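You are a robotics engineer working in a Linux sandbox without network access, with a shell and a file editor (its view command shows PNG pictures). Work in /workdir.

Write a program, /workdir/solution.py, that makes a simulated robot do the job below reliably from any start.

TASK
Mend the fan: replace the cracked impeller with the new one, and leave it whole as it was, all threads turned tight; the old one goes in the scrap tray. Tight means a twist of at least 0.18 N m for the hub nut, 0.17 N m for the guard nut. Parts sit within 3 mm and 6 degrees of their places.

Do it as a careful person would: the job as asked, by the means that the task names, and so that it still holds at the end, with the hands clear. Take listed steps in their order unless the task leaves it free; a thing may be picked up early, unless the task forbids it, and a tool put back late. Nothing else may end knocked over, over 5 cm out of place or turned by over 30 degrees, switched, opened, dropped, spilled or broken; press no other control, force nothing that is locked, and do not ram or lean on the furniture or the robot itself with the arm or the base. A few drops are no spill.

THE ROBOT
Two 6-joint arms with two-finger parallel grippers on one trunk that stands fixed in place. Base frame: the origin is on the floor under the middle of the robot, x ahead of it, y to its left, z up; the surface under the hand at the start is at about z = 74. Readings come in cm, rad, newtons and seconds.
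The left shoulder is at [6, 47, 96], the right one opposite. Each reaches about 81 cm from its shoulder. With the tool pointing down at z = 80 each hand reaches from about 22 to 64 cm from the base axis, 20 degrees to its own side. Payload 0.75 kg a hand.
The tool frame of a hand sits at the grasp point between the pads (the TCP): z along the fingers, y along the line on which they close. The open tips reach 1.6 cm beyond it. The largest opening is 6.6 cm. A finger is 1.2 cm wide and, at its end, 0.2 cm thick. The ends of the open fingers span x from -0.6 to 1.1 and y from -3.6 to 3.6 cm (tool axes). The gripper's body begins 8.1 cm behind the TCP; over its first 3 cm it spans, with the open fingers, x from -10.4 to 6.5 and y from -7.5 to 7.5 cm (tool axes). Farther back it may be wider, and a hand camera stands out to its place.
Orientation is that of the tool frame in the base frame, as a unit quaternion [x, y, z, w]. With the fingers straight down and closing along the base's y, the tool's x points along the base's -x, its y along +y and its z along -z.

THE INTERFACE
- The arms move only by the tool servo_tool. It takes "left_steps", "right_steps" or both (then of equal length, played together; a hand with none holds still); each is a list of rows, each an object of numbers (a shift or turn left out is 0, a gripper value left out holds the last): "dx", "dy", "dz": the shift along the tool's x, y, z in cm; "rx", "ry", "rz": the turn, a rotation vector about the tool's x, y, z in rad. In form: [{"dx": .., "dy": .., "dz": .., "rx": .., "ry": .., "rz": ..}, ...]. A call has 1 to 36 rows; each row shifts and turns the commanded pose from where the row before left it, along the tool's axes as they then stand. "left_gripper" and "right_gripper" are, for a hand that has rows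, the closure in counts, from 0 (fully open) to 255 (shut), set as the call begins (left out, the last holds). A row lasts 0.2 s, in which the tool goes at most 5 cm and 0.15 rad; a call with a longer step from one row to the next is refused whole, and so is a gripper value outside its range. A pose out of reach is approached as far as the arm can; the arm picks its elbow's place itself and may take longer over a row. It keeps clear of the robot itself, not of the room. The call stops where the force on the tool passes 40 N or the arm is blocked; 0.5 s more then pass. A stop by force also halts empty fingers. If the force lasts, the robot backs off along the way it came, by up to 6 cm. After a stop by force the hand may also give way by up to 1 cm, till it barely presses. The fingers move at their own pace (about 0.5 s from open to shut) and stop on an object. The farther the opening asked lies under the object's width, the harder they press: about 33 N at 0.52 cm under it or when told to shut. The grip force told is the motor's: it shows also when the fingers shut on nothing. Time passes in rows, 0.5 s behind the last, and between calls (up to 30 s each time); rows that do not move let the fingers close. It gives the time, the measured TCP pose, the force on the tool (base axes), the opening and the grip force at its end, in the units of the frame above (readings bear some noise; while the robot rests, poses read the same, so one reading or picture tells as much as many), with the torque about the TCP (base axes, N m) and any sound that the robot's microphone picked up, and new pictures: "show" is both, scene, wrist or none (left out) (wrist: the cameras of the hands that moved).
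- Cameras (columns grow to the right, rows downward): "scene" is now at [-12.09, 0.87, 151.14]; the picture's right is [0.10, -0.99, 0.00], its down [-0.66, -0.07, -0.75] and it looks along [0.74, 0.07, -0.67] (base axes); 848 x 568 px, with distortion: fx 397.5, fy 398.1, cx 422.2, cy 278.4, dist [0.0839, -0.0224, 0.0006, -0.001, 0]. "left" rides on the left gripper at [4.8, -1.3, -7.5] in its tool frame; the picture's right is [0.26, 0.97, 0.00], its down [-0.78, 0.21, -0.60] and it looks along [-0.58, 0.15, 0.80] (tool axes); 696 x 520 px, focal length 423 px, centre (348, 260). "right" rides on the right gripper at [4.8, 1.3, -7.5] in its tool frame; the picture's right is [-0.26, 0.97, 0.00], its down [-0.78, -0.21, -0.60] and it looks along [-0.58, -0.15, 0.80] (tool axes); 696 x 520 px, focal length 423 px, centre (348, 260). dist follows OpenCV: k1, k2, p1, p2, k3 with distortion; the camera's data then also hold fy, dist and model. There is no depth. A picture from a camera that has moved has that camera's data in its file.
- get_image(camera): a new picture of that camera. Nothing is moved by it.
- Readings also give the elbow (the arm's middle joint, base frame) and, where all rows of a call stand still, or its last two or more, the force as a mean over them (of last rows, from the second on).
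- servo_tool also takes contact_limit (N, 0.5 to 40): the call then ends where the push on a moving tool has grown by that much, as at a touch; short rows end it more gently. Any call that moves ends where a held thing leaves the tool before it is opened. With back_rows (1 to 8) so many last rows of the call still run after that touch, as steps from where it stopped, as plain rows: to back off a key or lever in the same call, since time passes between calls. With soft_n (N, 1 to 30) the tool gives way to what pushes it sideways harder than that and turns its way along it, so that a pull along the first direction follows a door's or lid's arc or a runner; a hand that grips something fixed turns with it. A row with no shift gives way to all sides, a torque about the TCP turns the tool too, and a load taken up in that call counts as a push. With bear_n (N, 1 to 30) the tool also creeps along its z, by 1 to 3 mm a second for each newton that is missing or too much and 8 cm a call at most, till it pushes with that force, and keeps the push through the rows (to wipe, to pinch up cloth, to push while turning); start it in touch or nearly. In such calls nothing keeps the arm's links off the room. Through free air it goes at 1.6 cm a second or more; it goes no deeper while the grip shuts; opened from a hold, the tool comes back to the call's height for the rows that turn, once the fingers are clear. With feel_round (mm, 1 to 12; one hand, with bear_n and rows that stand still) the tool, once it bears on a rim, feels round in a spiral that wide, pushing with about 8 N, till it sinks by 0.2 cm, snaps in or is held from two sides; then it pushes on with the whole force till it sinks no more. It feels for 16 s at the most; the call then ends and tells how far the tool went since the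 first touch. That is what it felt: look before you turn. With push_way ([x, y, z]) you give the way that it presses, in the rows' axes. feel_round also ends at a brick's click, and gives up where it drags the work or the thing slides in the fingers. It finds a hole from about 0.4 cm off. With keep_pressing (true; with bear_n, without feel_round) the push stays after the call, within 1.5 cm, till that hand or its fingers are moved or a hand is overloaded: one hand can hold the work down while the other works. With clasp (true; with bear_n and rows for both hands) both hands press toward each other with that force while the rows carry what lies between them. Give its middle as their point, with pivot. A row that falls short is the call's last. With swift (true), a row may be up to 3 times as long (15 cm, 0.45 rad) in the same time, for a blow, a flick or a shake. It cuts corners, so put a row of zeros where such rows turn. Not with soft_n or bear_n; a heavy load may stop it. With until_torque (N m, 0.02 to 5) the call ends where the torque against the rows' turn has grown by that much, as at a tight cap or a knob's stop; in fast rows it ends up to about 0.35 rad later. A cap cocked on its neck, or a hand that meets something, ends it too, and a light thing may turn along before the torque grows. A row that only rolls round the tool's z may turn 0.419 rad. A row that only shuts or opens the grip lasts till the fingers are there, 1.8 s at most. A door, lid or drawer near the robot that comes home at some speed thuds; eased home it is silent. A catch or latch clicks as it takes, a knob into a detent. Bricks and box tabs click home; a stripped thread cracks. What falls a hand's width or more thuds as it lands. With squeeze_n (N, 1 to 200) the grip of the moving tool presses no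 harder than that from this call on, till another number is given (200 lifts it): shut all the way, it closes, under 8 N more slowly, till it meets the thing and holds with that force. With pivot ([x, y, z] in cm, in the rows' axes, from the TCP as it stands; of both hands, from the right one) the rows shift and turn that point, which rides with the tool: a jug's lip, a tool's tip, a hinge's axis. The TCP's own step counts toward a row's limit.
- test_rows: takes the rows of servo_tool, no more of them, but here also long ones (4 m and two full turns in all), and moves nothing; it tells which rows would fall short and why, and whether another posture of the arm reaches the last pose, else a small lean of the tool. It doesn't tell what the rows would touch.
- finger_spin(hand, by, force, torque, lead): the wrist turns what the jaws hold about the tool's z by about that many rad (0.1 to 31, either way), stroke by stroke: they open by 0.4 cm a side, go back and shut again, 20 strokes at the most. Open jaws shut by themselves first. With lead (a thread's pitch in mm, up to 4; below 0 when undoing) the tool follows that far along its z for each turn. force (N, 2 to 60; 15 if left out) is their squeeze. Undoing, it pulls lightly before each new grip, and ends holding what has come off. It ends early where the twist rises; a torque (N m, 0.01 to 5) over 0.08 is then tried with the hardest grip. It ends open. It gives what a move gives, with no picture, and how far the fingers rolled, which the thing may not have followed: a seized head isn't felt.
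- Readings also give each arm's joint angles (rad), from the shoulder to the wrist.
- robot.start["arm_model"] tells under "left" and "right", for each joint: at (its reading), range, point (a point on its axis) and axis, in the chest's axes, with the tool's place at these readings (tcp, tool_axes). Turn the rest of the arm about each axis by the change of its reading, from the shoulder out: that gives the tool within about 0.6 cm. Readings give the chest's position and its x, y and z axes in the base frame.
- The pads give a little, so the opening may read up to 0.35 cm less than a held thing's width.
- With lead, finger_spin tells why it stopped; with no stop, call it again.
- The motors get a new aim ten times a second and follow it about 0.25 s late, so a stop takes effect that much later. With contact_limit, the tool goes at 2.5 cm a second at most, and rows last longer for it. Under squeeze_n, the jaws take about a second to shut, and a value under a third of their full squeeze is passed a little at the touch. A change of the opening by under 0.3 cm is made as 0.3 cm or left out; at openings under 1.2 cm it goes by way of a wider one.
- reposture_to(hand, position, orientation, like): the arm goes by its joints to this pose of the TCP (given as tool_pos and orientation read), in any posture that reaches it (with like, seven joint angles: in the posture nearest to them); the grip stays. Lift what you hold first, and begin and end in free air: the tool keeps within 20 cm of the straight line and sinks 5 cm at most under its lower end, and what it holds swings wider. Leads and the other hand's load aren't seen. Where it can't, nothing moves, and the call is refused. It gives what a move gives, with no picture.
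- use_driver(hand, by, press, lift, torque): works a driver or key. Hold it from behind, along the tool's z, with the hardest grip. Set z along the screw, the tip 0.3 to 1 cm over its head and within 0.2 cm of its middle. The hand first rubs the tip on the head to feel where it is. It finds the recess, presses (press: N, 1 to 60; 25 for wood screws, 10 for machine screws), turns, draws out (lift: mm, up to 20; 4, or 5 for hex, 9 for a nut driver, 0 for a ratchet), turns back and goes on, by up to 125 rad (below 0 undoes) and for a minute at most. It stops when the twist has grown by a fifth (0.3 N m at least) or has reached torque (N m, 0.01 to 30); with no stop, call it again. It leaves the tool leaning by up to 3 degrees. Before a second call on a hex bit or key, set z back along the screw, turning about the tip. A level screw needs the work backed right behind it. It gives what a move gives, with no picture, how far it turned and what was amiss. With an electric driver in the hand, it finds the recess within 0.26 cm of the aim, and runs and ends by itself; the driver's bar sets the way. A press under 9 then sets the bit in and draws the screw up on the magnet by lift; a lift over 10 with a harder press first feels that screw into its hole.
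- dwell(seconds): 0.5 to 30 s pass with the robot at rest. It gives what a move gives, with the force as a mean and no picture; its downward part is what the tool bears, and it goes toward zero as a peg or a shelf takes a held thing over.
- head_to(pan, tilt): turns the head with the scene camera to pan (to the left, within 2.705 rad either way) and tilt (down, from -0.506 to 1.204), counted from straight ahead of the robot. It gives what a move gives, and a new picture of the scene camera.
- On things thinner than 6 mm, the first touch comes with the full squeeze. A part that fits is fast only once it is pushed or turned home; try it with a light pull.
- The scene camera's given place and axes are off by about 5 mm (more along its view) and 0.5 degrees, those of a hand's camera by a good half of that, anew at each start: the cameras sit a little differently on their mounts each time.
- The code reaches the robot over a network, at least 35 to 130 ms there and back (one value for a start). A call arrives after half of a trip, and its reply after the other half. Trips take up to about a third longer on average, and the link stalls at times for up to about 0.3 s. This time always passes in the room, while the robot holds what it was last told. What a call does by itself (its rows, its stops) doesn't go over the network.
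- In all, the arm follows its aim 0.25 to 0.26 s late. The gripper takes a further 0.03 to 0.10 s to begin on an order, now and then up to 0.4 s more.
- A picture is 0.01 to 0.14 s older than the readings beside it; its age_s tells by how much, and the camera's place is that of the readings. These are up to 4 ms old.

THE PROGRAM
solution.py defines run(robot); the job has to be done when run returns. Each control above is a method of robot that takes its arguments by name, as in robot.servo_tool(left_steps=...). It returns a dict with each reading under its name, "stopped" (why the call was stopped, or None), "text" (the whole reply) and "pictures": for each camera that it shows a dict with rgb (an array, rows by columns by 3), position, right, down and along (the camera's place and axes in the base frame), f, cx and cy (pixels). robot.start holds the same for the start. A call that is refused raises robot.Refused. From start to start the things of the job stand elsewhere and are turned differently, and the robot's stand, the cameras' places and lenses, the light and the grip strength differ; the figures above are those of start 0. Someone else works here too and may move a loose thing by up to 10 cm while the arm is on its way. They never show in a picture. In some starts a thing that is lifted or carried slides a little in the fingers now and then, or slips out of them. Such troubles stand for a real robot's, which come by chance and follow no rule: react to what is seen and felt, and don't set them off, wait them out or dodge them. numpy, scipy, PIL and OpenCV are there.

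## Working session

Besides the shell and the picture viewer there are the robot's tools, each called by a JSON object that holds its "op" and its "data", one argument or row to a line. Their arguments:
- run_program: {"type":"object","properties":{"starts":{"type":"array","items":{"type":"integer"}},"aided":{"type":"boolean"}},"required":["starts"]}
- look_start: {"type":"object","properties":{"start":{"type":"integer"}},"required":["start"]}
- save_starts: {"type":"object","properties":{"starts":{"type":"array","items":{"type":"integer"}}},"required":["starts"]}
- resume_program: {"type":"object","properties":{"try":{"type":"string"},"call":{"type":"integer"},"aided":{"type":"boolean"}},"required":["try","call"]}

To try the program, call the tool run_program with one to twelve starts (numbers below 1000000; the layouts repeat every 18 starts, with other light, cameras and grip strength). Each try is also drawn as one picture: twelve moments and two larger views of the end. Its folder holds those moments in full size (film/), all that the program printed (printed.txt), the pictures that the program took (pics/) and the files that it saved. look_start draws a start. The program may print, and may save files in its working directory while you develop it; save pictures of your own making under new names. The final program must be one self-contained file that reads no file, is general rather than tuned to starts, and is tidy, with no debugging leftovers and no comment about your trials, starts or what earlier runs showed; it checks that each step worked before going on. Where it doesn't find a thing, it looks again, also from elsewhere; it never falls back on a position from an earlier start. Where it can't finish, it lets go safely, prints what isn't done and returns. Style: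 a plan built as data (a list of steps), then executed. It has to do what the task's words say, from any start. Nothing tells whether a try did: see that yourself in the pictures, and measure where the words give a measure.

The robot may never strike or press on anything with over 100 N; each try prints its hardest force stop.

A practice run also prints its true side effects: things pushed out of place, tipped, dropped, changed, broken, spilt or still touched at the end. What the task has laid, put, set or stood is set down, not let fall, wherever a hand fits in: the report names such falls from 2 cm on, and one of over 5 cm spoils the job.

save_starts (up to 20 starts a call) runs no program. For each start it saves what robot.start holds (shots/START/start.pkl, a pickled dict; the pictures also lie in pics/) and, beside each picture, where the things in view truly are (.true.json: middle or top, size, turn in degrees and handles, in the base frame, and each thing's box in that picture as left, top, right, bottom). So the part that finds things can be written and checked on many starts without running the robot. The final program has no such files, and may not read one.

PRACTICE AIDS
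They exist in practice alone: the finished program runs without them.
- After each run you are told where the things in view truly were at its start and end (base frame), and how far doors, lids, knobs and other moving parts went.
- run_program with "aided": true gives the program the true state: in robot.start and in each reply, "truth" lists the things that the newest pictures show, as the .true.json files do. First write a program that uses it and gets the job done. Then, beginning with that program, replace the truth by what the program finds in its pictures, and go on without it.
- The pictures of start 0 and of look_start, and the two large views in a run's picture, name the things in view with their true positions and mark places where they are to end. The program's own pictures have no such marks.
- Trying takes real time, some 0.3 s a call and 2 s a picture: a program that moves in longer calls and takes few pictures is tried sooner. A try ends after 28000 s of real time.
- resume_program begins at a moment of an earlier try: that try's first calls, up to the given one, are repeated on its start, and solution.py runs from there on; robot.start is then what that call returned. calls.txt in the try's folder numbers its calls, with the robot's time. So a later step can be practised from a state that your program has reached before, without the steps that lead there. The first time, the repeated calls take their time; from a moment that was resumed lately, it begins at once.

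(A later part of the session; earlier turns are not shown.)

```bash
cd /workdir && sed -n 1,330p src/p7_job.py
```

```text
# ---------------------------------------------------------------- the job

THREAD = 6 * TURN - 3 * DEGREE       # from where a thread takes to where its nut bears
# A guard nut's neck has eight corners. Near the seat they jam on the spoke beside it unless the guard lies away from that nut,
# and one seated nut clamps the guard. So each nut is started at such an angle that it has its last corner behind it
# a little short of the seat, and there it waits until the guard has been centred between all three.
CORNERS, START_ANGLE, CATCH_RANGE, LONGEST_WAIT = TURN / 8, 18 * DEGREE, 280 * DEGREE, 21 * DEGREE
TIGHT = 0.31                         # N m as read at the wrist, whose friction is part of the reading
ROCKING_SLIDE = 4.5                  # how far the fan slides when its guard is rocked
HUB_BORE = pose((-0.11, 0, 0))       # where the held hub nut's bore lies from the middle of its outline
LEANING_ROLL = 2.7                   # the wrist's roll at which a leaning hand has its camera on top
TRIES = 6


class Job(Bench):
    def __init__(self, robot):
        super().__init__(robot)
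        self.home = self.charted_tray = None
        self.jams = 0
        self.aside = 0.5                                     # where a nut first touches its stud, by turns to either side

    # ---- getting ready

    def calibrate(self):
        for hand in (self.right, self.left):
            self.rest(hand)
            hand.calibrate()

    def take_stock(self):
        view, self.new.pose = self.seek(spot_impeller, "new impeller")
        self.tray = spot_tray(view)
        if self.tray is None:
            self.tray = self.seek(spot_tray, "scrap tray")[1]

    def make_room(self, rocking=None):
        """Draws the fan to where the arms reach it, with room for it to slide when the guard is rocked away from a nut."""
        view, seen = self.seek(spot_fan, "fan")
        self.fan, self.free = seen, free_table(view, seen)
        self.tall = (ndimage.binary_opening(~self.free, iterations=3) & (GRID[..., 0] > 50)
                     & (distance_from(self.new.pose[:3, 3]) > 12) & (distance_from(self.tray[:3, 3]) > 17))
        self.find_fan(self.left)
        self.skew = (self.fan - seen)[:3, 3]
        if length(self.skew[:2]) > 4:
            raise Trouble("the fan has been moved")
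        self.home = self.fan if self.home is None else self.home
        slide = None if rocking is None else -ROCKING_SLIDE * (seen @ post(rocking))[:3, 0]
        shift = working_shift(self.free, seen, (self.left.shoulder - self.skew[:2], self.right.shoulder), slide)
        self.draw_fan(self.fan[:3, 3] + shift, 0.9)

    # ---- work at the guard's knob

    def straddle_knob(self, bearings, tips=13.4):
        hand = self.left
        bearing = min(bearings, key=lambda a: abs(hand.roll_at(hand.over(self.fan @ spin(a), tips))))
        self.travel(hand, hand.over(self.fan @ spin(bearing), 15.8), GUARD.gape)
        self.sight_fan(hand, 45, turns=(-0.05, 0, 0.05))
        hand.settle(hand.over(self.fan @ spin(bearing), 15.0), 0.2)
        self.sight_fan(hand)
        hand.settle(hand.over(self.fan @ spin(bearing), tips), 0.12, 3)

    def grip_knob(self, bearings):
        """Grips the knob; gives the commanded pose and the tool's place."""
        hand = self.left
        self.straddle_knob(bearings)
        hand.grip(0)
        self.check_grip(hand, self.guard)
        return hand.aim, hand.tool[:3, 3]

    def leave_knob(self, base, start):
        hand = self.left
        for _ in range(2):
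            moved = (hand.tool[:3, 3] - start) * [1, 1, 0]
            hand.play(hand.way(pose(moved) @ base, 0.7))
        self.fan = pose(moved) @ self.fan
        hand.grip(GUARD.gape)
        hand.shift((0, 0, 3), 1.5)
        self.sight_fan(hand, 45, turns=(-0.1, -0.05, 0, 0.05, 0.1))

    def draw_fan(self, goal, within):
        hand = self.left
        for attempt in range(4):
            if length((goal - self.fan[:3, 3])[:2]) < within * (1 + attempt / 2):
                return
            base, start = self.grip_knob(np.arange(6) * TURN / 6)
            by = goal - self.fan[:3, 3]
            for _ in range(30):
                moved = hand.tool[:3, 3] - start
                rest = (by - moved) * [1, 1, 0]
                if length(rest) < 0.3 or length(((hand.aim - base)[:3, 3] - moved)[:2]) > 5:
                    break
                hand.shift(rest * min(1, 1.8 / length(rest)) + UP * np.clip(0.03 * (hand.force[2] + 2), -0.3, 0.3), 0.6)
            self.leave_knob(base, start)
        raise Trouble("the fan doesn't slide")

    def rock_guard(self, k):
        """Walks the guard away from a nut that still clamps it."""
        hand = self.left
        base, start = self.grip_knob((k * THIRD, k * THIRD + np.pi))
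        axes = (self.fan @ post(k))[:3, :3]
        for _ in range(3):
            away = axes[:, 0] @ (hand.tool[:3, 3] - start) - 2.5
            for side, up in ((0, 0), (1.2, 1.3), (0, 0), (-1.2, 1.3)):
                hand.play(hand.way(pose(axes @ (away, side, up)) @ base, 0.7))
                hand.grip(0)
        hand.play(hand.way(pose(axes @ (away, 0, 0)) @ base, 0.7))
        self.leave_knob(base, start)

    def push_guard(self, k, sense=-1):
        """Pushes the unclamped guard away from a nut or towards it, with one finger on its knob."""
        hand = self.left
        self.straddle_knob((k * THIRD + np.pi / 2, k * THIRD - np.pi / 2), 13.5)
        base, start, away = hand.aim, hand.tool[:3, 3], sense * (self.fan @ post(k))[:3, 0]
        for push in np.arange(0.3, 2.8, 0.3):
            hand.play([pose(push * away) @ base])
            if (hand.tool[:3, 3] - start) @ away > 1.05:
                break
        hand.play([pose(push * share * away) @ base for share in (0.6, 0.3, 0.2)])
        hand.shift((0, 0, 4))

    def wind_guard(self, sense):
        """Twists the knob and leads it round in circles the other way: the guard rolls between the nuts until it bears on all three."""
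        hand, rows = self.left, np.arange(36)
        base, start = self.grip_knob(np.arange(6) * TURN / 6)
        radii, twists = np.interp(rows, (-1, 2, 22, 35), (0, 1.4, 1.4, 0)), np.interp(rows, (-1, 2, 35), (0, 0.08, 0.16))
        hand.play([pose(radii[i] * spin(-sense * i * TURN / 9)[:3, 0]) @ base @ spin(-sense * twists[i]) for i in rows])
        self.leave_knob(hand.aim, start)

    # ---- turning nuts

    def grip_height(self, nut):
        """The tips stay over the guard's wires."""
        return max(nut.tips, 12.1 - nut.place[2, 3]) if nut.kind is GUARD_NUT else nut.tips

    def straddle(self, nut, roll):
        hand = self.left
        self.travel(hand, hand.over(self.fan @ nut.place, 4, roll), nut.gape)
        self.sight_fan(hand, 45, turns=(-0.05, 0, 0.05))
        nut.pose = self.fan @ nut.place
        self.centre(hand, nut, nut.top + 0.55, 0.2, roll)
        self.centre(hand, nut, self.grip_height(nut), 0.15, roll)

    def release(self, nut):
        self.left.grip(nut.gape)
        self.sight(self.left, nut)
        self.left.shift((0, 0, 3.5))

    def regrip(self, nut, roll):
        hand = self.left
        rise = (self.grasp(hand, nut, self.grip_height(nut)) - hand.tool)[2, 3]
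        hand.roll(roll, np.clip(rise, -0.1, 0.1), nut.gape)
        self.centre(hand, nut, self.grip_height(nut), 0.22, roll, there=True)

    def stroke(self, nut, by, shut=True):
        """Turns a nut anticlockwise by this much, following its thread; gives the twist against that."""
        hand, before = self.left, self.left.wrist
        hand.roll(hand.roll_at(hand.aim) - by, PITCH * by / TURN, 0 if shut else None)
        self.check_grip(hand, nut)
        by, twist = before - hand.wrist, -np.sign(by) * hand.torque[2]
        nut.angle += by
        nut.pose = nut.pose @ pose((0, 0, PITCH * by / TURN), (0, 0, by))
        return twist

    def creep(self, nut, goal, limit):
        """Turns a gripped nut to an angle in small steps, unless it stalls or the twist passes a limit; gives the greatest twist of late."""
        hand, sense = self.left, np.sign(goal - nut.angle)
        twists, stalled = [0.0], 0
        while sense * (goal - nut.angle) > DEGREE and twists[-1] < limit and stalled < 9:
            if sense * hand.wrist < 0.05 - ROLL_LIMIT:
                self.regrip(nut, sense * ROLL_LIMIT)
                hand.grip(0)
            before = nut.angle
            careful = twists[-1] > 0.15 or abs(nut.slack) < 15 * DEGREE or limit < 0.3
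            twists.append(self.stroke(nut, sense * min(0.06 if careful else 0.16, sense * (goal - nut.angle)), False))
            if max(twists[-2:]) > 0.22 and nut.kind is GUARD_NUT:     # the pads may slip: go by the ridges
                nut.angle = before + 0.6 * (nut.angle - before)
                self.sight(hand, nut, 0)
            nut.twists.append((nut.angle, twists[-1]))
            moves = sense * (nut.angle - before) > 0.02 and nut.kind is GUARD_NUT
            stalled = stalled + 1 if twists[-1] > 0.2 and not moves else 0
        return max(twists[-9:])

    def spin_to(self, nut, goal):
        """Turns a straddled nut, clear of its seat, to an angle by whole strokes; ends with it gripped."""
        hand, sense = self.left, np.sign(goal - nut.angle)
        while sense * (goal - nut.angle) > 10 * DEGREE:
            if ROLL_LIMIT + sense * hand.wrist < 0.3:
                self.regrip(nut, sense * ROLL_LIMIT)
            if self.stroke(nut, sense * min(sense * (goal - nut.angle), ROLL_LIMIT + sense * hand.roll_at(hand.aim))) > 0.3:
                raise Trouble("the %s turns hard" % nut.name)

    def slacken(self, k):
        hand, nut = self.left, self.nuts[k]
        for _ in range(5):
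            self.straddle(nut, ROLL_LIMIT)
            if nut.slack < CATCH_RANGE:
                hand.grip(0)
                self.creep(nut, nut.snug + CATCH_RANGE, np.inf)
            if nut.slack > CATCH_RANGE - 2 * DEGREE:
                self.spin_to(nut, nut.snug + 1.8 * TURN)
                return self.release(nut)
            self.release(nut)
            self.make_room(k)
            self.rock_guard(k)
        raise Trouble("a guard nut stays caught")

    def unscrew(self, nut):
        hand = self.left
        if not nut.fitted:
            return
        self.straddle(nut, ROLL_LIMIT)
        if nut.slack < 0.5:
            hand.grip(0)
            self.creep(nut, nut.snug + 0.5, np.inf)
        self.spin_to(nut, nut.snug + 6.3 * TURN)
        while nut.slack < 10 * TURN:
            if hand.opening > nut.width + 0.3:
                hand.grip(0)
            if self.lift(hand, nut, 2.4, 0.3, 6):
                return
            self.spin_to(nut, nut.angle + 1.9 * ROLL_LIMIT)
        raise Trouble("the %s doesn't come off" % nut.name)

    def take_off_nut(self, k):
        nut = self.hub_nut if k is None else self.nuts[k]
        self.unscrew(nut)
        self.park(nut)

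    # ---- guard and impellers off

    def take_off_guard(self):
        hand, part = self.left, self.guard
        if part.fitted:
            self.bearing = min(np.pi + np.arange(3) * THIRD, key=lambda a: abs(hand.roll_at(hand.over(self.fan @ spin(a), 15))))
            self.travel(hand, hand.over(self.fan @ spin(self.bearing), 17), part.gape)
            self.sight_fan(hand, 45, turns=(-0.05, 0, 0.05))
            part.pose = self.fan @ part.seat
            self.pick(hand, part, height=2.8, step=0.4)
        self.park(part)

    def place_in_tray(self, held):
        T = lifted(self.tray, D.tray_floor)
        return T @ spin(self.handy_turn(self.right, self.old, T, held, LEANING_ROLL)[1])

    def find_tray(self):
        """The head finds the tray; the empty hand then looks at it from the posture in which it will bring the impeller."""
        hand, charted = self.right, self.seek(spot_tray, "scrap tray")[1]
        if hand.load:
            self.tray = pose((charted - self.charted_tray)[:3, 3]) @ self.tray
        else:
            self.tray, held = charted, self.coming_hold(hand, self.old)
            self.travel(hand, lifted(self.place_in_tray(held), 9) @ inverse(held), WIDEST)
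            view = hand.look()
            guess = spot_tray(view)
            fit = refine([(view, tray)], charted if guess is None else guess, (1, 1, 1, 0.03, 0.03, 0.1), (16, 12, 8, 4, 3, 2))
            self.tray = found(fit, "scrap tray")
        self.charted_tray = charted

    def take_off_impeller(self):
        hand, part, fan = self.right, self.old, self.fan
        lean = self.usual_grip(hand, part)[1]
        try:
            self.travel(hand, hand.over(fan, 16, lean=lean), part.gape)
            view = self.sight_fan(hand, 90, turns=(-0.1, -0.05, 0, 0.05, 0.1), lifts=(-1, 0, 1))
            part.pose = best(refine([(view, impeller)], self.fan @ part.seat @ spin(turn), (0.2, 0.2, 0.2, 0.005, 0.005, 0.1))
                             for turn in np.arange(0, TURN / 5, 0.06)).pose
        finally:
            self.fan = fan                                   # it stays as the left arm reads it
        self.pick(hand, part, lean=lean, height=7.2, step=0.8)

    def scrap_impeller(self):
        hand, part = self.right, self.old
        self.rest(self.left)
        if part.fitted:
            part.pose = self.fan @ part.seat
        elif part.astray:
            self.hunt(hand, part)
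        self.find_tray()
        if part.fitted:
            self.take_off_impeller()
        self.take(hand, part)
        T = self.place_in_tray(hand.held)
        self.travel(hand, lifted(T, 7) @ inverse(hand.held))
        self.sight_load(hand)
        hand.poise(lifted(T, 4.6) @ inverse(hand.held), 0.3)
        hand.lower(7.5, 0.3, 6)
        self.sight_load(hand)
        lying = inverse(T) @ hand.tool @ hand.held
        if lying[2, 3] > 1.3 or lying[2, 2] < 0.98:
            raise Trouble("the cracked impeller doesn't get down into the tray")
        self.let_go(hand)
        part.hold = None

    # ---- putting parts on

    def feel_for(self, T, hole, doubt, bite):
        """Taps about the tool's pose T, where a miss has left the best chance, until the load sinks onto its stud."""
        hand, misses = self.left, [0.0]
        places = np.stack(np.meshgrid(*[np.linspace(-3, 3, 61) * doubt] * 2), -1)
        chance = np.exp(-(places ** 2).sum(2) / 2 / doubt ** 2)
        for _ in range(11):
            aim = places.reshape(-1, 2)[ndimage.gaussian_filter(chance, 8 * hole / doubt).argmax()]
            reached = aim + hand.tap(pose(np.r_[aim, 0]) @ T)[:2]
            if hand.force[2] < 3.5:
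                hand.lower(bite + 0.3, max(0.1, bite / 5), 3, T[:3, :3] @ hand.held[:3, :3] @ -UP)
            height = (hand.tool - T)[2, 3]
            if height < max(np.median(misses), 0) - bite:
                return
            misses.append(height)
            chance *= 1 - 0.9 / (1 + (np.linalg.norm(places - reached, axis=2) / hole) ** 6)
        raise Trouble("the %s doesn't find its place" % hand.load.name)

    def push_home(self, part):
        """Lowers the load along its studs or shaft, and lets go once it is seen to lie on its seat."""
        hand, seat = self.left, self.fan @ part.seat
        holes = np.array([post(k)[:3, 3] for k in range(3)]) * (part is self.guard)
        for _ in range(4):
            hand.lower(6, 0.3, 4, -seat[:3, 2])
            self.sight_load(hand)
            lying = inverse(seat) @ hand.tool @ hand.held
            if np.linalg.norm((apply(lying, holes) - holes)[:, :2], axis=1).max() > 0.6:
                break
            if lying[2, 3] < 0.35 and lying[2, 2] > np.cos(0.045):
                part.fitted = True
                return self.let_go(hand)
            hand.wiggle()
        raise Trouble("the %s doesn't go home" % part.name)

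    def bring(self, part, top, gap, doubt):
        """Holds a part with a gap over the top of its studs or shaft; gives the tool's pose for the first tap.
```

```bash
cd /workdir && sed -n 331,610p src/p7_job.py
```

```text
        The part will hide the fan, so the empty hand first looks at that from the same posture.
        """
        hand = self.left

        def goals(held):
            turn = 0 if part is self.guard else self.handy_turn(hand, part, self.fan @ part.seat, held, LEANING_ROLL)[1]
            return lambda height, held: self.fan @ pose((0, 0, top + height), (0, 0, turn)) @ inverse(held)

        self.rest(self.right)
        self.recover(part)
        if hand.load is not part:
            held = self.coming_hold(hand, part)
            goal = goals(held)
            self.travel(hand, goal(3.5, held), part.gape)
            self.sight_fan(hand, 60, turns=(-0.05, 0, 0.05))
            hand.poise(goal(gap, held), 0.2)
            self.sight_fan(hand)
            self.take(hand, part)
        goal = goals(hand.held)
        self.travel(hand, goal(4, hand.held))
        self.sight_load(hand)
        hand.poise(goal(gap, hand.held))
        self.sight_load(hand)
        self.sight_fan(hand, 18, doubt)
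        return goal(0.25, hand.held)

    def fit_impeller(self):
        if not self.new.fitted:
            self.feel_for(self.bring(self.new, D.shaft_top, 1.2, (0.2, 0.2, 0.1, 0.004, 0.004, 0.02)), 0.12, 0.2, 0.9)
            self.push_home(self.new)

    def fit_guard(self):
        if not self.guard.fitted:
            self.feel_for(self.bring(self.guard, D.stud_top, 0.9, (0.15, 0.15, 0.05, 0.003, 0.003, 0.01)), 0.08, 0.13, 0.8)
            self.push_home(self.guard)

    def follow_load(self, nut):
        """Keeps count of a nut's angle while it may still roll between the pads."""
        with suppress(Trouble):
            self.sight_load(self.left)
        nut.pose = self.left.tool @ self.left.held
        nut.angle += wrap(heading(inverse(self.fan @ nut.seat) @ nut.pose) - nut.angle)

    def start_thread(self, nut):
        """Sets a nut on its stud, gives it a turn, and tries with a pull whether the thread has taken."""
        hand, on_post = self.left, nut.kind is GUARD_NUT
        self.recover(nut)
        self.take(hand, nut)
        top = nut.seat @ pose((0, 0, (D.stud_top if on_post else D.shaft_top) - nut.seat[2, 3]))
        self.travel(hand, hand.carrying(self.fan @ top @ pose((0, 0, 5)), -2.8))
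        self.sight_load(hand)
        self.sight_fan(hand, 45, turns=(-0.05, 0, 0.05))
        angle = heading(inverse(self.fan @ top) @ hand.carrying(self.fan @ top, -2.82) @ hand.held)
        angle -= (angle - START_ANGLE - nut.corner) % CORNERS * on_post

        def goal(height):
            return self.fan @ top @ pose((0, 0, height), (0, 0, angle)) @ inverse(hand.held)

        hand.poise(goal(3.5), 0.15)
        view = self.sight_fan(hand, 18, NEAR_DOUBT)
        if on_post:
            rise = pose((0, 0, D.stud_top))
            fit = locate(view, stud, self.fan @ top @ inverse(rise), (0.15, 0.15, 0.001, 1e-4, 1e-4, 1e-4), 9)
            top = inverse(self.fan) @ fit.pose @ rise if fit.support > 0.4 else top
        hand.poise(goal(0.6))
        self.sight_load(hand)
        self.sight_fan(hand, 18, NEAR_DOUBT)
        # A touch beside the hole gives the height, and with it the depth that the picture left in doubt.
        self.aside = -self.aside
        T = goal(0)
        hand.poise(T @ pose((0, self.aside, -0.45)), 0.15)
        if not hand.lower(1.5, 0.1, 3):
            raise Trouble("the %s doesn't touch its stud" % nut.name)
        ray = (T @ hand.mount)[:3, 3] - (T @ hand.held)[:3, 3]
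        self.feel_for(pose(ray * (hand.tool - T)[2, 3] / ray[2]) @ T @ (np.eye(4) if on_post else HUB_BORE), 0.06, 0.11, 0.12)
        self.follow_load(nut)
        nut.snug = nut.angle - THREAD
        for share in (1 / 3, 1 / 2, 1):
            self.stroke(nut, share * (hand.roll_at(hand.aim) - ROLL_LIMIT), False)
            self.follow_load(nut)
        if not hand.pull(2.1, 0.3, 6):
            raise Trouble("the thread of the %s hasn't taken" % nut.name)
        hand.load, nut.fitted = None, True
        self.release(nut)

    def screw_on(self, k):
        """Screws a nut on to short of where it can catch."""
        nut = self.hub_nut if k is None else self.nuts[k]
        if not nut.fitted:
            self.start_thread(nut)
        self.straddle(nut, -ROLL_LIMIT)
        strokes = (nut.slack - CATCH_RANGE) // (2 * ROLL_LIMIT)
        self.spin_to(nut, nut.angle - max(strokes, 0) * 1.99 * ROLL_LIMIT)
        self.release(nut)

    def set_nut(self, nut, slack, limit=np.inf, tight=0.0):
        """Turns a nut that is near its seat to a slack, unless the twist passes a limit, and on until it is tight; gives the twist."""
        self.straddle(nut, np.sign(slack - nut.slack) * ROLL_LIMIT)
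        self.left.grip(0)
        if slack < CATCH_RANGE < nut.slack:
            self.spin_to(nut, nut.snug + CATCH_RANGE)
        twist = self.creep(nut, nut.snug + slack, limit)
        if twist < tight - 0.02:
            twist = self.creep(nut, nut.snug - 2 * TURN, tight)
        self.release(nut)
        return twist

    def tighten_hub_nut(self):
        if self.set_nut(self.hub_nut, -2 * TURN, TIGHT + 0.04) < TIGHT - 0.02:
            raise Trouble("the hub nut doesn't get tight")

    def drive_home(self, nut):
        """Tells whether a guard nut got tight: on its seat the twist rises gently, on a corner all at once."""
        nut.twists = []
        firm = self.set_nut(nut, -14 * DEGREE, 0.45, TIGHT) > TIGHT - 0.05
        gentle = np.mean([twist for angle, twist in nut.twists if 4.5 * DEGREE < angle - nut.angle < 16 * DEGREE] or 0) > 0.12
        if nut.slack > -9.5 * DEGREE:
            return False
        if gentle:
            nut.snug = min(nut.snug, nut.angle + 18 * DEGREE)
        nut.counted = nut.counted and gentle
        return firm and gentle

    def unclamp_guard(self):
        for nut in sorted(self.nuts, key=lambda nut: nut.wait):
            if nut.slack < nut.wait - 1.5 * DEGREE:
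                self.set_nut(nut, nut.wait)

    def jammed(self, nut, back):
        """Frees a nut from a corner. As the guard didn't give way, it sat wedged, or a waiting nut clamped it."""
        self.set_nut(nut, max(nut.slack + back, nut.wait))
        for other in self.nuts:
            if other is not nut and other.slack < CORNERS and (nut.slack > 2 * CORNERS or back < 0):
                other.wait = min(other.wait + 2 * DEGREE, LONGEST_WAIT)
        self.unclamp_guard()
        self.wind_guard(-1)
        self.count_jam()

    def count_jam(self):
        self.jams += 1
        for nut in self.nuts:
            nut.counted = nut.counted and self.jams != 3
        raise Trouble("a guard nut jammed")

    def raise_guard_nuts(self):
        """Turns the nuts back to where they can't jam."""
        self.unclamp_guard()
        if all(nut.slack < CORNERS for nut in self.nuts):
            self.wind_guard(-1)
        for k, nut in reversed(list(enumerate(self.nuts))):
            if nut.slack < CATCH_RANGE - 10 * DEGREE:
                self.push_guard(k)
                self.set_nut(nut, CATCH_RANGE)
                if nut.slack < CATCH_RANGE - 10 * DEGREE:
                    self.jammed(nut, -12 * DEGREE)

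    def feel_corners(self, k):
        """Has a neighbour clamp the guard close to a nut, which then jams just short of a corner."""
        nut, clamp = self.nuts[k], self.nuts[k - 1]
        self.raise_guard_nuts()
        self.push_guard(k, 1)
        self.drive_home(clamp)
        if self.set_nut(nut, 2 * CORNERS, 0.24) < 0.24:
            raise Trouble("the corners of a guard nut can't be felt")
        nut.corner, nut.wait = nut.angle - 5 * DEGREE, SHORT_OF_SEAT + DEGREE
        self.set_nut(nut, CATCH_RANGE)
        self.set_nut(clamp, CATCH_RANGE)

    def order_corners(self):
        """Feels for the corners of any nut that has lost count of them, and starts it anew on its thread."""
        for k, nut in list(enumerate(self.nuts)) * 3:
            if not nut.fitted:
                self.screw_on(k)
            if not nut.counted and all(other.fitted for other in self.nuts):
                self.feel_corners(k)
                self.unscrew(nut)
                nut.counted = True
                self.screw_on(k)

    def tighten_guard_nuts(self):
        self.order_corners()
        self.unclamp_guard()
        for k, nut in enumerate(self.nuts):
            if nut.slack > nut.wait + 4 * DEGREE:
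                self.push_guard(k)
                self.set_nut(nut, nut.wait, 0.45)
                if nut.slack > nut.wait + 4 * DEGREE:
                    self.jammed(nut, 12 * DEGREE)
        self.wind_guard(1)
        short = [nut for nut in self.nuts if not self.drive_home(nut)]
        for nut in short:
            nut.wait = min(nut.wait + 2.5 * DEGREE, LONGEST_WAIT)
        if short:
            self.count_jam()

    def put_fan_back(self):
        self.draw_fan(self.home[:3, 3], 1.5)
        if abs(wrap(heading(self.fan) - heading(self.home))) > 0.4:
            raise Trouble("the fan stands turned")

    def stand_clear(self):
        for hand in (self.right, self.left):
            self.rest(hand)

    # ---- carrying out the plan

    def back_off(self, afresh):
        """Gets the hands free of the work and looks at the fan again; for a fresh start the load is set down."""
        for hand in (self.left, self.right):
            if not hand.load and hand.opening < WIDEST - 1.2:
                hand.grip(hand.opening + 0.9)
            if hand.tool[2, 3] < TABLE + 19:
                hand.shift((0, 0, min(6, TABLE + 20 - hand.tool[2, 3])), 1)
        if self.left.load and afresh:
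            self.park(self.left.load)
        if self.fan is not None and not self.left.load and not self.right.load:
            self.rest(self.right)
            self.find_fan(self.left)

    def unload(self, hand):
        if hand.load and hand.lower(30, 0.4, 6):
            self.let_go(hand)

    @staticmethod
    def attempt(step, *arguments):
        try:
            step(*arguments)
            return True
        except Exception as trouble:
            print("trouble:", trouble)
            return False

    def carry_out(self, plan):
        for number, (text, step, *arguments) in enumerate(plan):
            for failures in range(1, TRIES + 1):
                if self.attempt(step, self, *arguments):
                    break
                self.attempt(self.back_off, failures % 3 == 0)
            else:
                for hand in (self.right, self.left):
                    self.attempt(self.unload, hand)
                    self.attempt(self.rest, hand)
                print("not done:", "; ".join(text for text, *_ in plan[number:]))
                return
        print("done: the fan is mended")


PLAN = [
    ("find the hand cameras' places", Job.calibrate),
    ("find the new impeller and the tray", Job.take_stock),
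    ("draw the fan within reach", Job.make_room, 2),
    ("slacken the second guard nut", Job.slacken, 1),
    ("slacken the first guard nut", Job.slacken, 0),
    ("rock the guard away from the third nut", Job.rock_guard, 2),
    ("slacken the third guard nut", Job.slacken, 2),
    ("draw the fan between the arms", Job.make_room),
    *[("take off guard nut %d" % (k + 1), Job.take_off_nut, k) for k in range(3)],
    ("take off the guard", Job.take_off_guard),
    ("take off the hub nut", Job.take_off_nut, None),
    ("put the cracked impeller in the scrap tray", Job.scrap_impeller),
    ("fit the new impeller", Job.fit_impeller),
    ("screw on the hub nut", Job.screw_on, None),
    ("tighten the hub nut", Job.tighten_hub_nut),
    ("fit the guard", Job.fit_guard),
    *[("screw on guard nut %d" % (k + 1), Job.screw_on, k) for k in range(3)],
    ("tighten the guard nuts", Job.tighten_guard_nuts),
    ("put the fan back in its place", Job.put_fan_back),
    ("take the hands clear", Job.stand_clear),
]


def run(robot):
    Job(robot).carry_out(PLAN)
```

```bash
cd /workdir && cat src/p5_survey.py && cat dev/tw.py dev/gg.py dev/xe.py dev/wrap.py
```

```text
# ---------------------------------------------------------------- charts of the table

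CELL = 0.25
ROBOT_FRONT = 18.0
GRID = np.stack(np.meshgrid(np.arange(10, 90, CELL), np.arange(-60, 80, CELL), indexing="ij"), -1)
Patch = namedtuple("Patch", "middle area points")


def undistorted(picture):
    lens = np.array([[picture["f"], 0, picture["cx"] - 0.5], [0, picture.get("fy", picture["f"]), picture["cy"] - 0.5], [0, 0, 1]])
    even = lens.copy()
    even[1, 1] = picture["f"]
    rgb = cv2.undistort(picture["rgb"], lens, np.array(picture.get("dist", np.zeros(5)), float), None, even)
    return View(dict(picture, rgb=rgb), camera_pose(picture))


def cells(points):
    index = np.round((np.asarray(points)[..., :2] - GRID[0, 0]) / CELL).astype(int)
    return tuple(np.moveaxis(np.clip(index, 0, np.array(GRID.shape[:2]) - 1), -1, 0))


def distance_from(point):
    return np.linalg.norm(GRID - np.asarray(point)[:2], axis=2)


def patches(mask, least, most=np.inf):
    labels, count = ndimage.label(mask)
    areas = np.bincount(labels.ravel()) * CELL ** 2
    found = [GRID[labels == n] for n in range(1, count + 1) if least < areas[n] < most]
    return [Patch(points.mean(0), len(points) * CELL ** 2, points) for points in found]


class Chart:
    """A picture spread out on a level plane at some height over the table, and sorted by colour."""

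    def __init__(self, view, height=0.0):
        points = np.dstack([GRID, np.full(GRID.shape[:2], TABLE + height)])
        tone = cv2.remap(view.tone, view.project(points).astype(np.float32), None, cv2.INTER_LINEAR, borderMode=cv2.BORDER_REPLICATE)
        r, g, b = np.moveaxis(2 * np.log(tone), -1, 0)
        self.seen = view.sees(points.reshape(-1, 3)).reshape(GRID.shape[:2])
        warm = self.seen & (r - b > 0.2) & (r - g < 0.4)
        red, blue, light = (x - (np.median(x[warm]) if warm.any() else 0) for x in (r - g, b - r, g))
        self.wood = self.seen & (np.abs(red) < 0.14) & (np.abs(blue) < 0.22) & (light > -0.8)
        self.blue = self.seen & (blue > 0.9)
        self.red = self.seen & (red > 0.5)
        self.white = self.seen & (blue > 0.22) & (blue < 0.6) & (light > -0.15)


def spot_fan(view):
    """The closed fan: three blue nuts on a triangle, and the plate that tells which of them is the first."""
    nuts = [patch.middle for patch in patches(Chart(view, D.nut_seat + 1.6).blue, 2, 20)]
    fits = []
    for trio in combinations(nuts, 3):
        middle = np.mean(trio, 0)
        if all(abs(length(a - b) - D.post_r * 3 ** 0.5) < 1.5 for a, b in combinations(trio, 2)):
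            turn = np.angle(sum(complex(*(nut - middle)) ** 3 for nut in trio)) / 3
            fits += [refine([(view, plate)], pose(np.r_[middle, TABLE]) @ spin(turn + k * THIRD), (1, 1, 0.01, 0.001, 0.001, 0.04), (4, 3, 2, 2))
                     for k in range(3)]
    return best(fits).pose if fits else None


def spot_tray(view):
    """The red rectangle, also where much of it is hidden."""
    chart = Chart(view, D.tray_top - 0.5)
    evidence = chart.red.astype(np.float32) - chart.wood
    around = np.stack(np.meshgrid(*[np.arange(-16, 16.1, CELL)] * 2, indexing="ij"), -1)
    found = []
    for turn in np.radians(np.arange(0, 180, 4)):
        beyond = (np.abs(around @ spin(turn)[:2, :2]) - (D.tray_x, D.tray_y)).max(2)
        score = cv2.filter2D(evidence, -1, np.float32(np.where(beyond < 0, 1, -1) * (beyond < 2)), borderType=cv2.BORDER_CONSTANT)
        best = np.unravel_index(score.argmax(), score.shape)
        found.append((score[best], turn, GRID[best], (chart.red & (distance_from(GRID[best]) < 13)).sum() * CELL ** 2))
    _, turn, middle, area = max(found, key=lambda f: f[0])
    return pose(np.r_[middle, TABLE]) @ spin(turn) if area > 25 else None


def spot_impeller(view):
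    """A white patch as wide as an impeller, with wood between its blades."""
    for patch in patches(ndimage.binary_closing(Chart(view, 1.5).white, iterations=2), 50, 190):
        middle, radius = cv2.minEnclosingCircle(patch.points.astype(np.float32))
        if 6 < radius < 9 and patch.area > 0.35 * np.pi * radius ** 2:
            return pose(np.r_[middle, TABLE])


def spot_nuts(view, colour, radius, height):
    """The patches of a colour that are as large as a nut would be at this height."""
    chart = Chart(view, height + 1.2)
    return [patch.middle for patch in patches(chart.blue if colour == BLUE else chart.red, 2.2 * radius ** 2, 9 * radius ** 2)]


def covered(points):
    """The cells within the convex hull of some points."""
    mask = np.zeros(GRID.shape[:2], np.uint8)
    cv2.fillConvexPoly(mask, cv2.convexHull(np.int32(np.column_stack(cells(points)[::-1]))), 1)
    return mask > 0


def clearance(free):
    """How far each cell is from the nearest thing; below zero inside of things."""
    return CELL * (ndimage.distance_transform_edt(free) - ndimage.distance_transform_edt(~free))


def free_table(view, fan):
    """The bare table as it would be without the fan; what the fan hides is taken to be like what lies next to it."""
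    hidden = np.any([covered(view.on_plane(view.project(apply(fan, hull)), TABLE)) for hull in FAN_HULLS], 0)
    nearest = ndimage.distance_transform_edt(ndimage.binary_dilation(hidden, iterations=5), return_distances=False, return_indices=True)
    return ndimage.binary_closing(Chart(view).wood, iterations=2)[tuple(nearest)] | covered(apply(fan, PLATE_CORNERS))


def working_shift(free, fan, shoulders, slide=None):
    """The shift that brings all nuts within the left arm's reach and keeps the plate clear of things.

    With a slide, the fan gets room for that; without, its middle comes as near to the right arm as it can.
    """
    near = GRID[..., 0] < 27.5                                # the plate may overhang the table's near edge
    room = clearance(np.where(near, free[cells((27.5, 0))[0]] & (GRID[..., 0] > ROBOT_FRONT), free))
    rim = apply(fan, np.concatenate([np.linspace(a, b, 12) for a, b in zip(PLATE_CORNERS, np.roll(PLATE_CORNERS, 1, 0))]))[:, :2]
    shifts = np.stack(np.meshgrid(*[np.arange(-25, 25.1, 0.5)] * 2), -1).reshape(-1, 2)
    stations = [shifts / 2, shifts] + ([] if slide is None else [shifts + slide[:2]])
    clear = np.min([room[cells(rim + station[:, None])].min(1) for station in stations], 0)
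    left = np.max([np.linalg.norm((fan @ post(k))[:2, 3] + shifts - shoulders[0], axis=1) for k in range(3)], 0)
    right = np.linalg.norm(fan[:2, 3] + shifts - shoulders[1], axis=1) if slide is None else 0

    def excess(x):
        return np.maximum(x, 0)

    cost = (np.linalg.norm(shifts, axis=1) + 20 * excess(left - 55) + 10 * excess(1.5 - clear)
            + 10 * excess(ROBOT_FRONT + 14 - fan[0, 3] - shifts[:, 0]) + 2 * excess(right - 62) + 5 * excess(right - 67))
    return np.r_[shifts[cost.argmin()], 0]
_TW = []
_stroke = Job.stroke
def _stroke2(self, nut, by, shut=True):
    t = _stroke(self, nut, by, shut); _TW.append((np.degrees(nut.slack), t)); return t
Job.stroke = _stroke2
def phase(job, nut):
    t = _truth(nut.name, nut.pose); fr = _truth('fan frame', job.fan)
    return '%d' % ((t['yaw'] - fr['yaw'] - 120 * job.nuts.index(nut)) % 45) if t and fr else '?'
def turn(job, k, slack, limit=np.inf, show=0.16):
    _TW.clear(); nut = job.nuts[k]; t = job.set_nut(nut, slack * DEGREE, limit)
    print('n%d[%s]%.0f/%s' % (k, ' '.join('%.0f:%.0f' % (s, 100 * w) for s, w in _TW if w > show), np.degrees(nut.slack), phase(job, nut)), end=' ')
    return t
def save(job): save_state(job, 21); print('@%d' % (_S['base'] + job.robot.n), end=' ')
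_G = {}
def gauge(job, tag):
    hand = job.left
    def at(k): return job.fan @ spin(k * THIRD + 0.8) @ pose((5, 0.5, 21.5)) @ DOWNWARD @ pose((0, 0, -FINGER_TIP))
    k = _G.setdefault('k', min(range(3), key=lambda k: abs(hand.roll_at(at(k)))))
    job.travel(hand, at(k), WIDEST); hand.settle(at(k), 0.3, 1)
    view = hand.look()
    job.robot.note('gauge', tag, view.camera, hand.tool, hand.opening, job.fan, [np.degrees(n.slack) for n in job.nuts])
def twist_guard(job, twist, radius=0.0):
    hand = job.left
    base, start = job.grip_knob(np.arange(6) * TURN / 6)
    turned = base @ spin(-twist)
    hand.play([base @ spin(-twist * t) for t in (0.33, 0.67, 1)]); t0 = hand.torque[2]
    if radius:
        radii = radius * np.interp(np.arange(36), (-1, 2, 12, 35), (0, 1, 1, 0))
        hand.play([pose(r * spin(-np.sign(twist) * i * TURN / 9)[:3, 0]) @ turned for i, r in enumerate(radii)])
    hand.wiggle(); hand.wiggle()
    print('tw(%.2f %.2f F%s)' % (t0, hand.torque[2], hand.force), end=' ')
    hand.grip(GUARD.gape)
    hand.shift((0, 0, 3), 1.5)
    job.sight_fan(hand, 45, turns=(-0.1, -0.05, 0, 0.05, 0.1))
_drive = Job.drive_home
def _drive2(self, nut):
    r = _drive(self, nut); print('n%d %.0f/%s%s' % (self.nuts.index(nut), np.degrees(nut.slack), phase(self, nut), '' if r else ' NO'), end=' '); return r
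Job.drive_home = _drive2


# ---- development only: logging, checkpoints, resuming
import pickle, os, sys, time, traceback, functools
np.set_printoptions(precision=2, suppress=True, linewidth=250)
_S = dict(robot=None, job=None, depth=0, t=0.0, base=0, f=None)
def log(*a):
    _S['f'].write('%7.1f #%d %s%s\n' % (_S['t'], _S['base'] + _S['robot'].n, '  ' * _S['depth'], ' '.join(str(x) for x in a))); _S['f'].flush()
def _short(x):
    if isinstance(x, Part): return x.name + (str(_S['job'].nuts.index(x)) if x in _S['job'].nuts else '')
    if isinstance(x, Hand): return x.side[0].upper()
    if isinstance(x, Job): return ''
    if isinstance(x, np.ndarray): return '%s@%.0f' % (x[:3, 3], np.degrees(heading(x))) if x.shape == (4, 4) else str(x) if x.size < 8 else 'arr'
    if isinstance(x, (float, np.floating)): return '%.2f' % x
    if isinstance(x, (tuple, list)): return '(' + ','.join(_short(y) for y in x[:6]) + ')'
    if isinstance(x, (View, np.bool_, bool)) or callable(x): return str(x) if not isinstance(x, View) and not callable(x) else '.'
    return str(x)
def traced(cls, name, after=None, enter=True):
    fn = getattr(cls, name, None)
    if fn is None: return
    @functools.wraps(fn)
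    def wrapped(*a, **k):
        head = name + ' ' + ' '.join(_short(x) for x in a) + ' ' + ' '.join('%s=%s' % (n, _short(x)) for n, x in k.items())
        if enter: log(head)
        _S['depth'] += 1
        try: r = fn(*a, **k)
        except Exception as e:
            if not getattr(e, 'logged', 0): log('!!', name, repr(e), '' if isinstance(e, Trouble) else traceback.format_exc()[-900:])
            e.logged = 1; raise
        finally: _S['depth'] -= 1
        if after: log('=' if enter else head + ' =', after(r, *a))
        return r
    setattr(cls, name, wrapped)
def _truth(name, T):
    tr = _S['robot'].truth or []
    c = [t for t in tr if t['name'].endswith(name) and 'centre' in t]
    return min(c, key=lambda t: length(np.array(t['centre'][:2]) - T[:2, 3])) if c and T is not None else None
def _partinfo(part):
    job = _S['job']; t = _truth(part.name, part.pose); fr = _truth('fan frame', job.fan); s = _short(part.pose)
    if 'nut' in part.name:
        s += ' ang %.0f slack %.0f' % (np.degrees(part.angle), np.degrees(part.slack))
        if t and fr and part.fitted:
            s += ' angerr %.0f' % wrap(np.degrees(part.angle + heading(part.seat)) - (t['yaw'] - fr['yaw']), 360)
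        elif t: s += ' headerr %.0f' % wrap(np.degrees(heading(part.pose)) - t['yaw'] - 90, 360)
    return s + (' true %s y%s t%s' % (t['centre'], t['yaw'], t['tilt']) if t else '')
def _faninfo():
    job = _S['job']; fr = _truth('fan frame', job.fan)
    return _short(job.fan) + ' tilt %.1f' % np.degrees(np.arccos(min(1, job.fan[2, 2]))) + (' true %s y%s t%s' % (fr['centre'][:2], fr['yaw'] + 90, fr['tilt']) if fr else '')
def _hs(h): return 'p %s F %s w %.2f' % (h.tool[:3, 3], h.force, h.opening)
_read = Hand.read
def _read2(self, reply):
    _read(self, reply); _S['t'] = reply['time_s']; extra = reply.get('text', '').split('head pan')[-1].split('\n', 1)[1:]
    if _S['job'] and (reply.get('stopped') or extra): log('REPLY', reply.get('stopped'), extra, _hs(self))
Hand.read = _read2
_look = Hand.look
def _look2(self):
    v = _look(self); f = sys._getframe(1); names = []
    while f and len(names) < 3:
        if f.f_code.co_name not in ('wrapped', 'look_past_load'): names.append(f.f_code.co_name)
        f = f.f_back
    self.robot.note('pic', '/'.join(names[::-1]), v.camera, self.tool, self.opening); return v
Hand.look = _look2
_found = found
def found(fit, what, *a, **k):
    _S['fit'] = 'sup %.2f n%d' % (fit.support, fit.count)
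    try: return _found(fit, what, *a, **k)
    except Trouble: log('!! fit', what, _S['fit'], _short(fit.pose)); raise
for _n in dir(Job):
    if _n.startswith('_') or _n in ('carry_out', 'attempt', 'fan_shape', 'grasp', 'grip_height', 'check_grip', 'views', 'travel', 'rest', 'loose', 'relief', 'usual_grip', 'coming_hold', 'look_round', 'place_in_tray') or not callable(getattr(Job, _n)): continue
    if _n == 'sight_fan': traced(Job, _n, lambda r, j, *a: _S['fit'] + ' ' + _faninfo(), False)
    elif _n == 'sight': traced(Job, _n, lambda r, j, h, p, *a: _S['fit'] + ' ' + _partinfo(p) + ' off %s' % (inverse(h.tool) @ p.pose)[:3, 3], False)
    elif _n == 'sight_load': traced(Job, _n, lambda r, j, h: _S['fit'] + ' held %s tilt %.1f w %.2f' % (_short(h.held), np.degrees(np.arccos(min(1, (h.tool @ h.held)[2, 2]))), h.opening), False)
    elif _n == 'stroke': traced(Job, _n, lambda r, j, nut, *a: 'tw %.2f ang %.0f slack %.0f F %s' % (r, np.degrees(nut.angle), np.degrees(nut.slack), j.left.force), False)
    elif _n in ('creep', 'lift', 'set_nut', 'seek', 'spot_any_fan', 'drive_home'): traced(Job, _n, lambda r, *a: _short(r))
    elif _n in ('parking_spot', 'handy_turn', 'suspects'): traced(Job, _n, lambda r, *a: _short(r), False)
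    elif _n == 'inspect': traced(Job, _n, lambda r, j, h, p, T: 'None' if r is None else _short(r) + ' axis %s' % r[:3, 2])
    elif _n in ('hunt', 'choose_grip'): traced(Job, _n, lambda r, j, h, p: _partinfo(p) + ' axis %s hold %s' % (p.pose[:3, 2], None if p.hold is None else (p.hold[:3, 2], (p.pose @ p.hold)[:3, 2])))
    elif _n == 'find_tray': traced(Job, _n, lambda r, j: _short(j.tray) + str(_truth('tray', j.tray) and _truth('tray', j.tray)['centre']))
    else: traced(Job, _n)
traced(Hand, 'tap', lambda r, h, *a: '%s %s' % (r, _hs(h)), False)
for _n in ('lower', 'pull'): traced(Hand, _n, lambda r, h, *a: '%s %s' % (r, _hs(h)), False)
for _n in ('poise', 'settle'): traced(Hand, _n, lambda r, h, T, *a: 'miss %s lag %s' % (difference(T, h.tool)[:3], h.lag[:3]), False)
traced(Hand, 'travel', lambda r, h, *a: _hs(h), False)
_PLAIN = (np.ndarray, float, int, bool, type(None), np.floating, np.bool_, str)
def _pack(x, job):
    if isinstance(x, Part): return ('__part', job.parts.index(x))
    if isinstance(x, dict): return ('__dict', [(_pack(k, job), _pack(v, job)) for k, v in x.items()])
    if isinstance(x, (list, set)): return ('__' + type(x).__name__, [_pack(v, job) for v in x])
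    return x
def _unpack(x, job):
    if isinstance(x, tuple) and x and isinstance(x[0], str):
        if x[0] == '__part': return job.parts[x[1]]
        if x[0] == '__dict': return {_unpack(k, job): _unpack(v, job) for k, v in x[1]}
        if x[0] == '__list': return [_unpack(v, job) for v in x[1]]
        if x[0] == '__set': return {_unpack(v, job) for v in x[1]}
    return x
def _owners(job): return [job, job.left, job.right] + job.parts
def save_state(job, index):
    skip = {'latest', 'robot', 'left', 'right', 'nuts', 'parts', 'guard', 'hub_nut', 'old', 'new', 'kind', 'name', 'seat', 'is_nut'} | set(Kind._fields)
    st = [{k: _pack(v, job) for k, v in o.__dict__.items() if k not in skip} for o in _owners(job)]
    n = _S['base'] + job.robot.n
    pickle.dump((index, n, st), open('state_%02d_%d.pkl' % (index, n), 'wb'))
import re, glob
NUMBER = int((re.search(r'start(\d+)', os.getcwd()) or [0, 0])[1])
def _resume_file():
    """RESUME is RUN/state.pkl, or 'RUNNUMBER:STEP' (the first checkpoint of that step in that run of this start)"""
    if ':' not in RESUME: return '/workdir/runs/' + RESUME
    number, step = RESUME.split(':')
    return min(glob.glob('/workdir/runs/%s_start%d/state_%02d_*.pkl' % (number, NUMBER, int(step))), key=lambda f: int(f.split('_')[-1][:-4]))
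def run(robot):
    _S['robot'] = robot = Recorder(robot); _S['f'] = open('log.txt', 'w'); t0 = time.process_time()
    _S['job'] = job = Job(robot); first = 0
    if RESUME:
        first, _S['base'], st = pickle.load(open(_resume_file(), 'rb'))
        _S['base'] -= 0
        for o, d in zip(_owners(job), st): o.__dict__.update({k: _unpack(v, job) for k, v in d.items()})
    def hook(index, step):
        def hooked(job, *a):
            save_state(job, index); log('==== STEP', index, PLAN[index][0])
            if index == STOP: raise SystemExit
            return getattr(job, step.__name__)(*a)
        return hooked
    plan = [(text, hook(i, step), *a) for i, (text, step, *a) in enumerate(PLAN)][first:]
    try:
        if 'experiment' in globals(): experiment(job, plan)
        else: job.carry_out(plan)
    except SystemExit: pass
    except Exception: log(traceback.format_exc()); print(traceback.format_exc()[-700:])
    print('t %.0f calls %d cpu %.0f' % (_S['t'], _S['base'] + robot.n, time.process_time() - t0))
```

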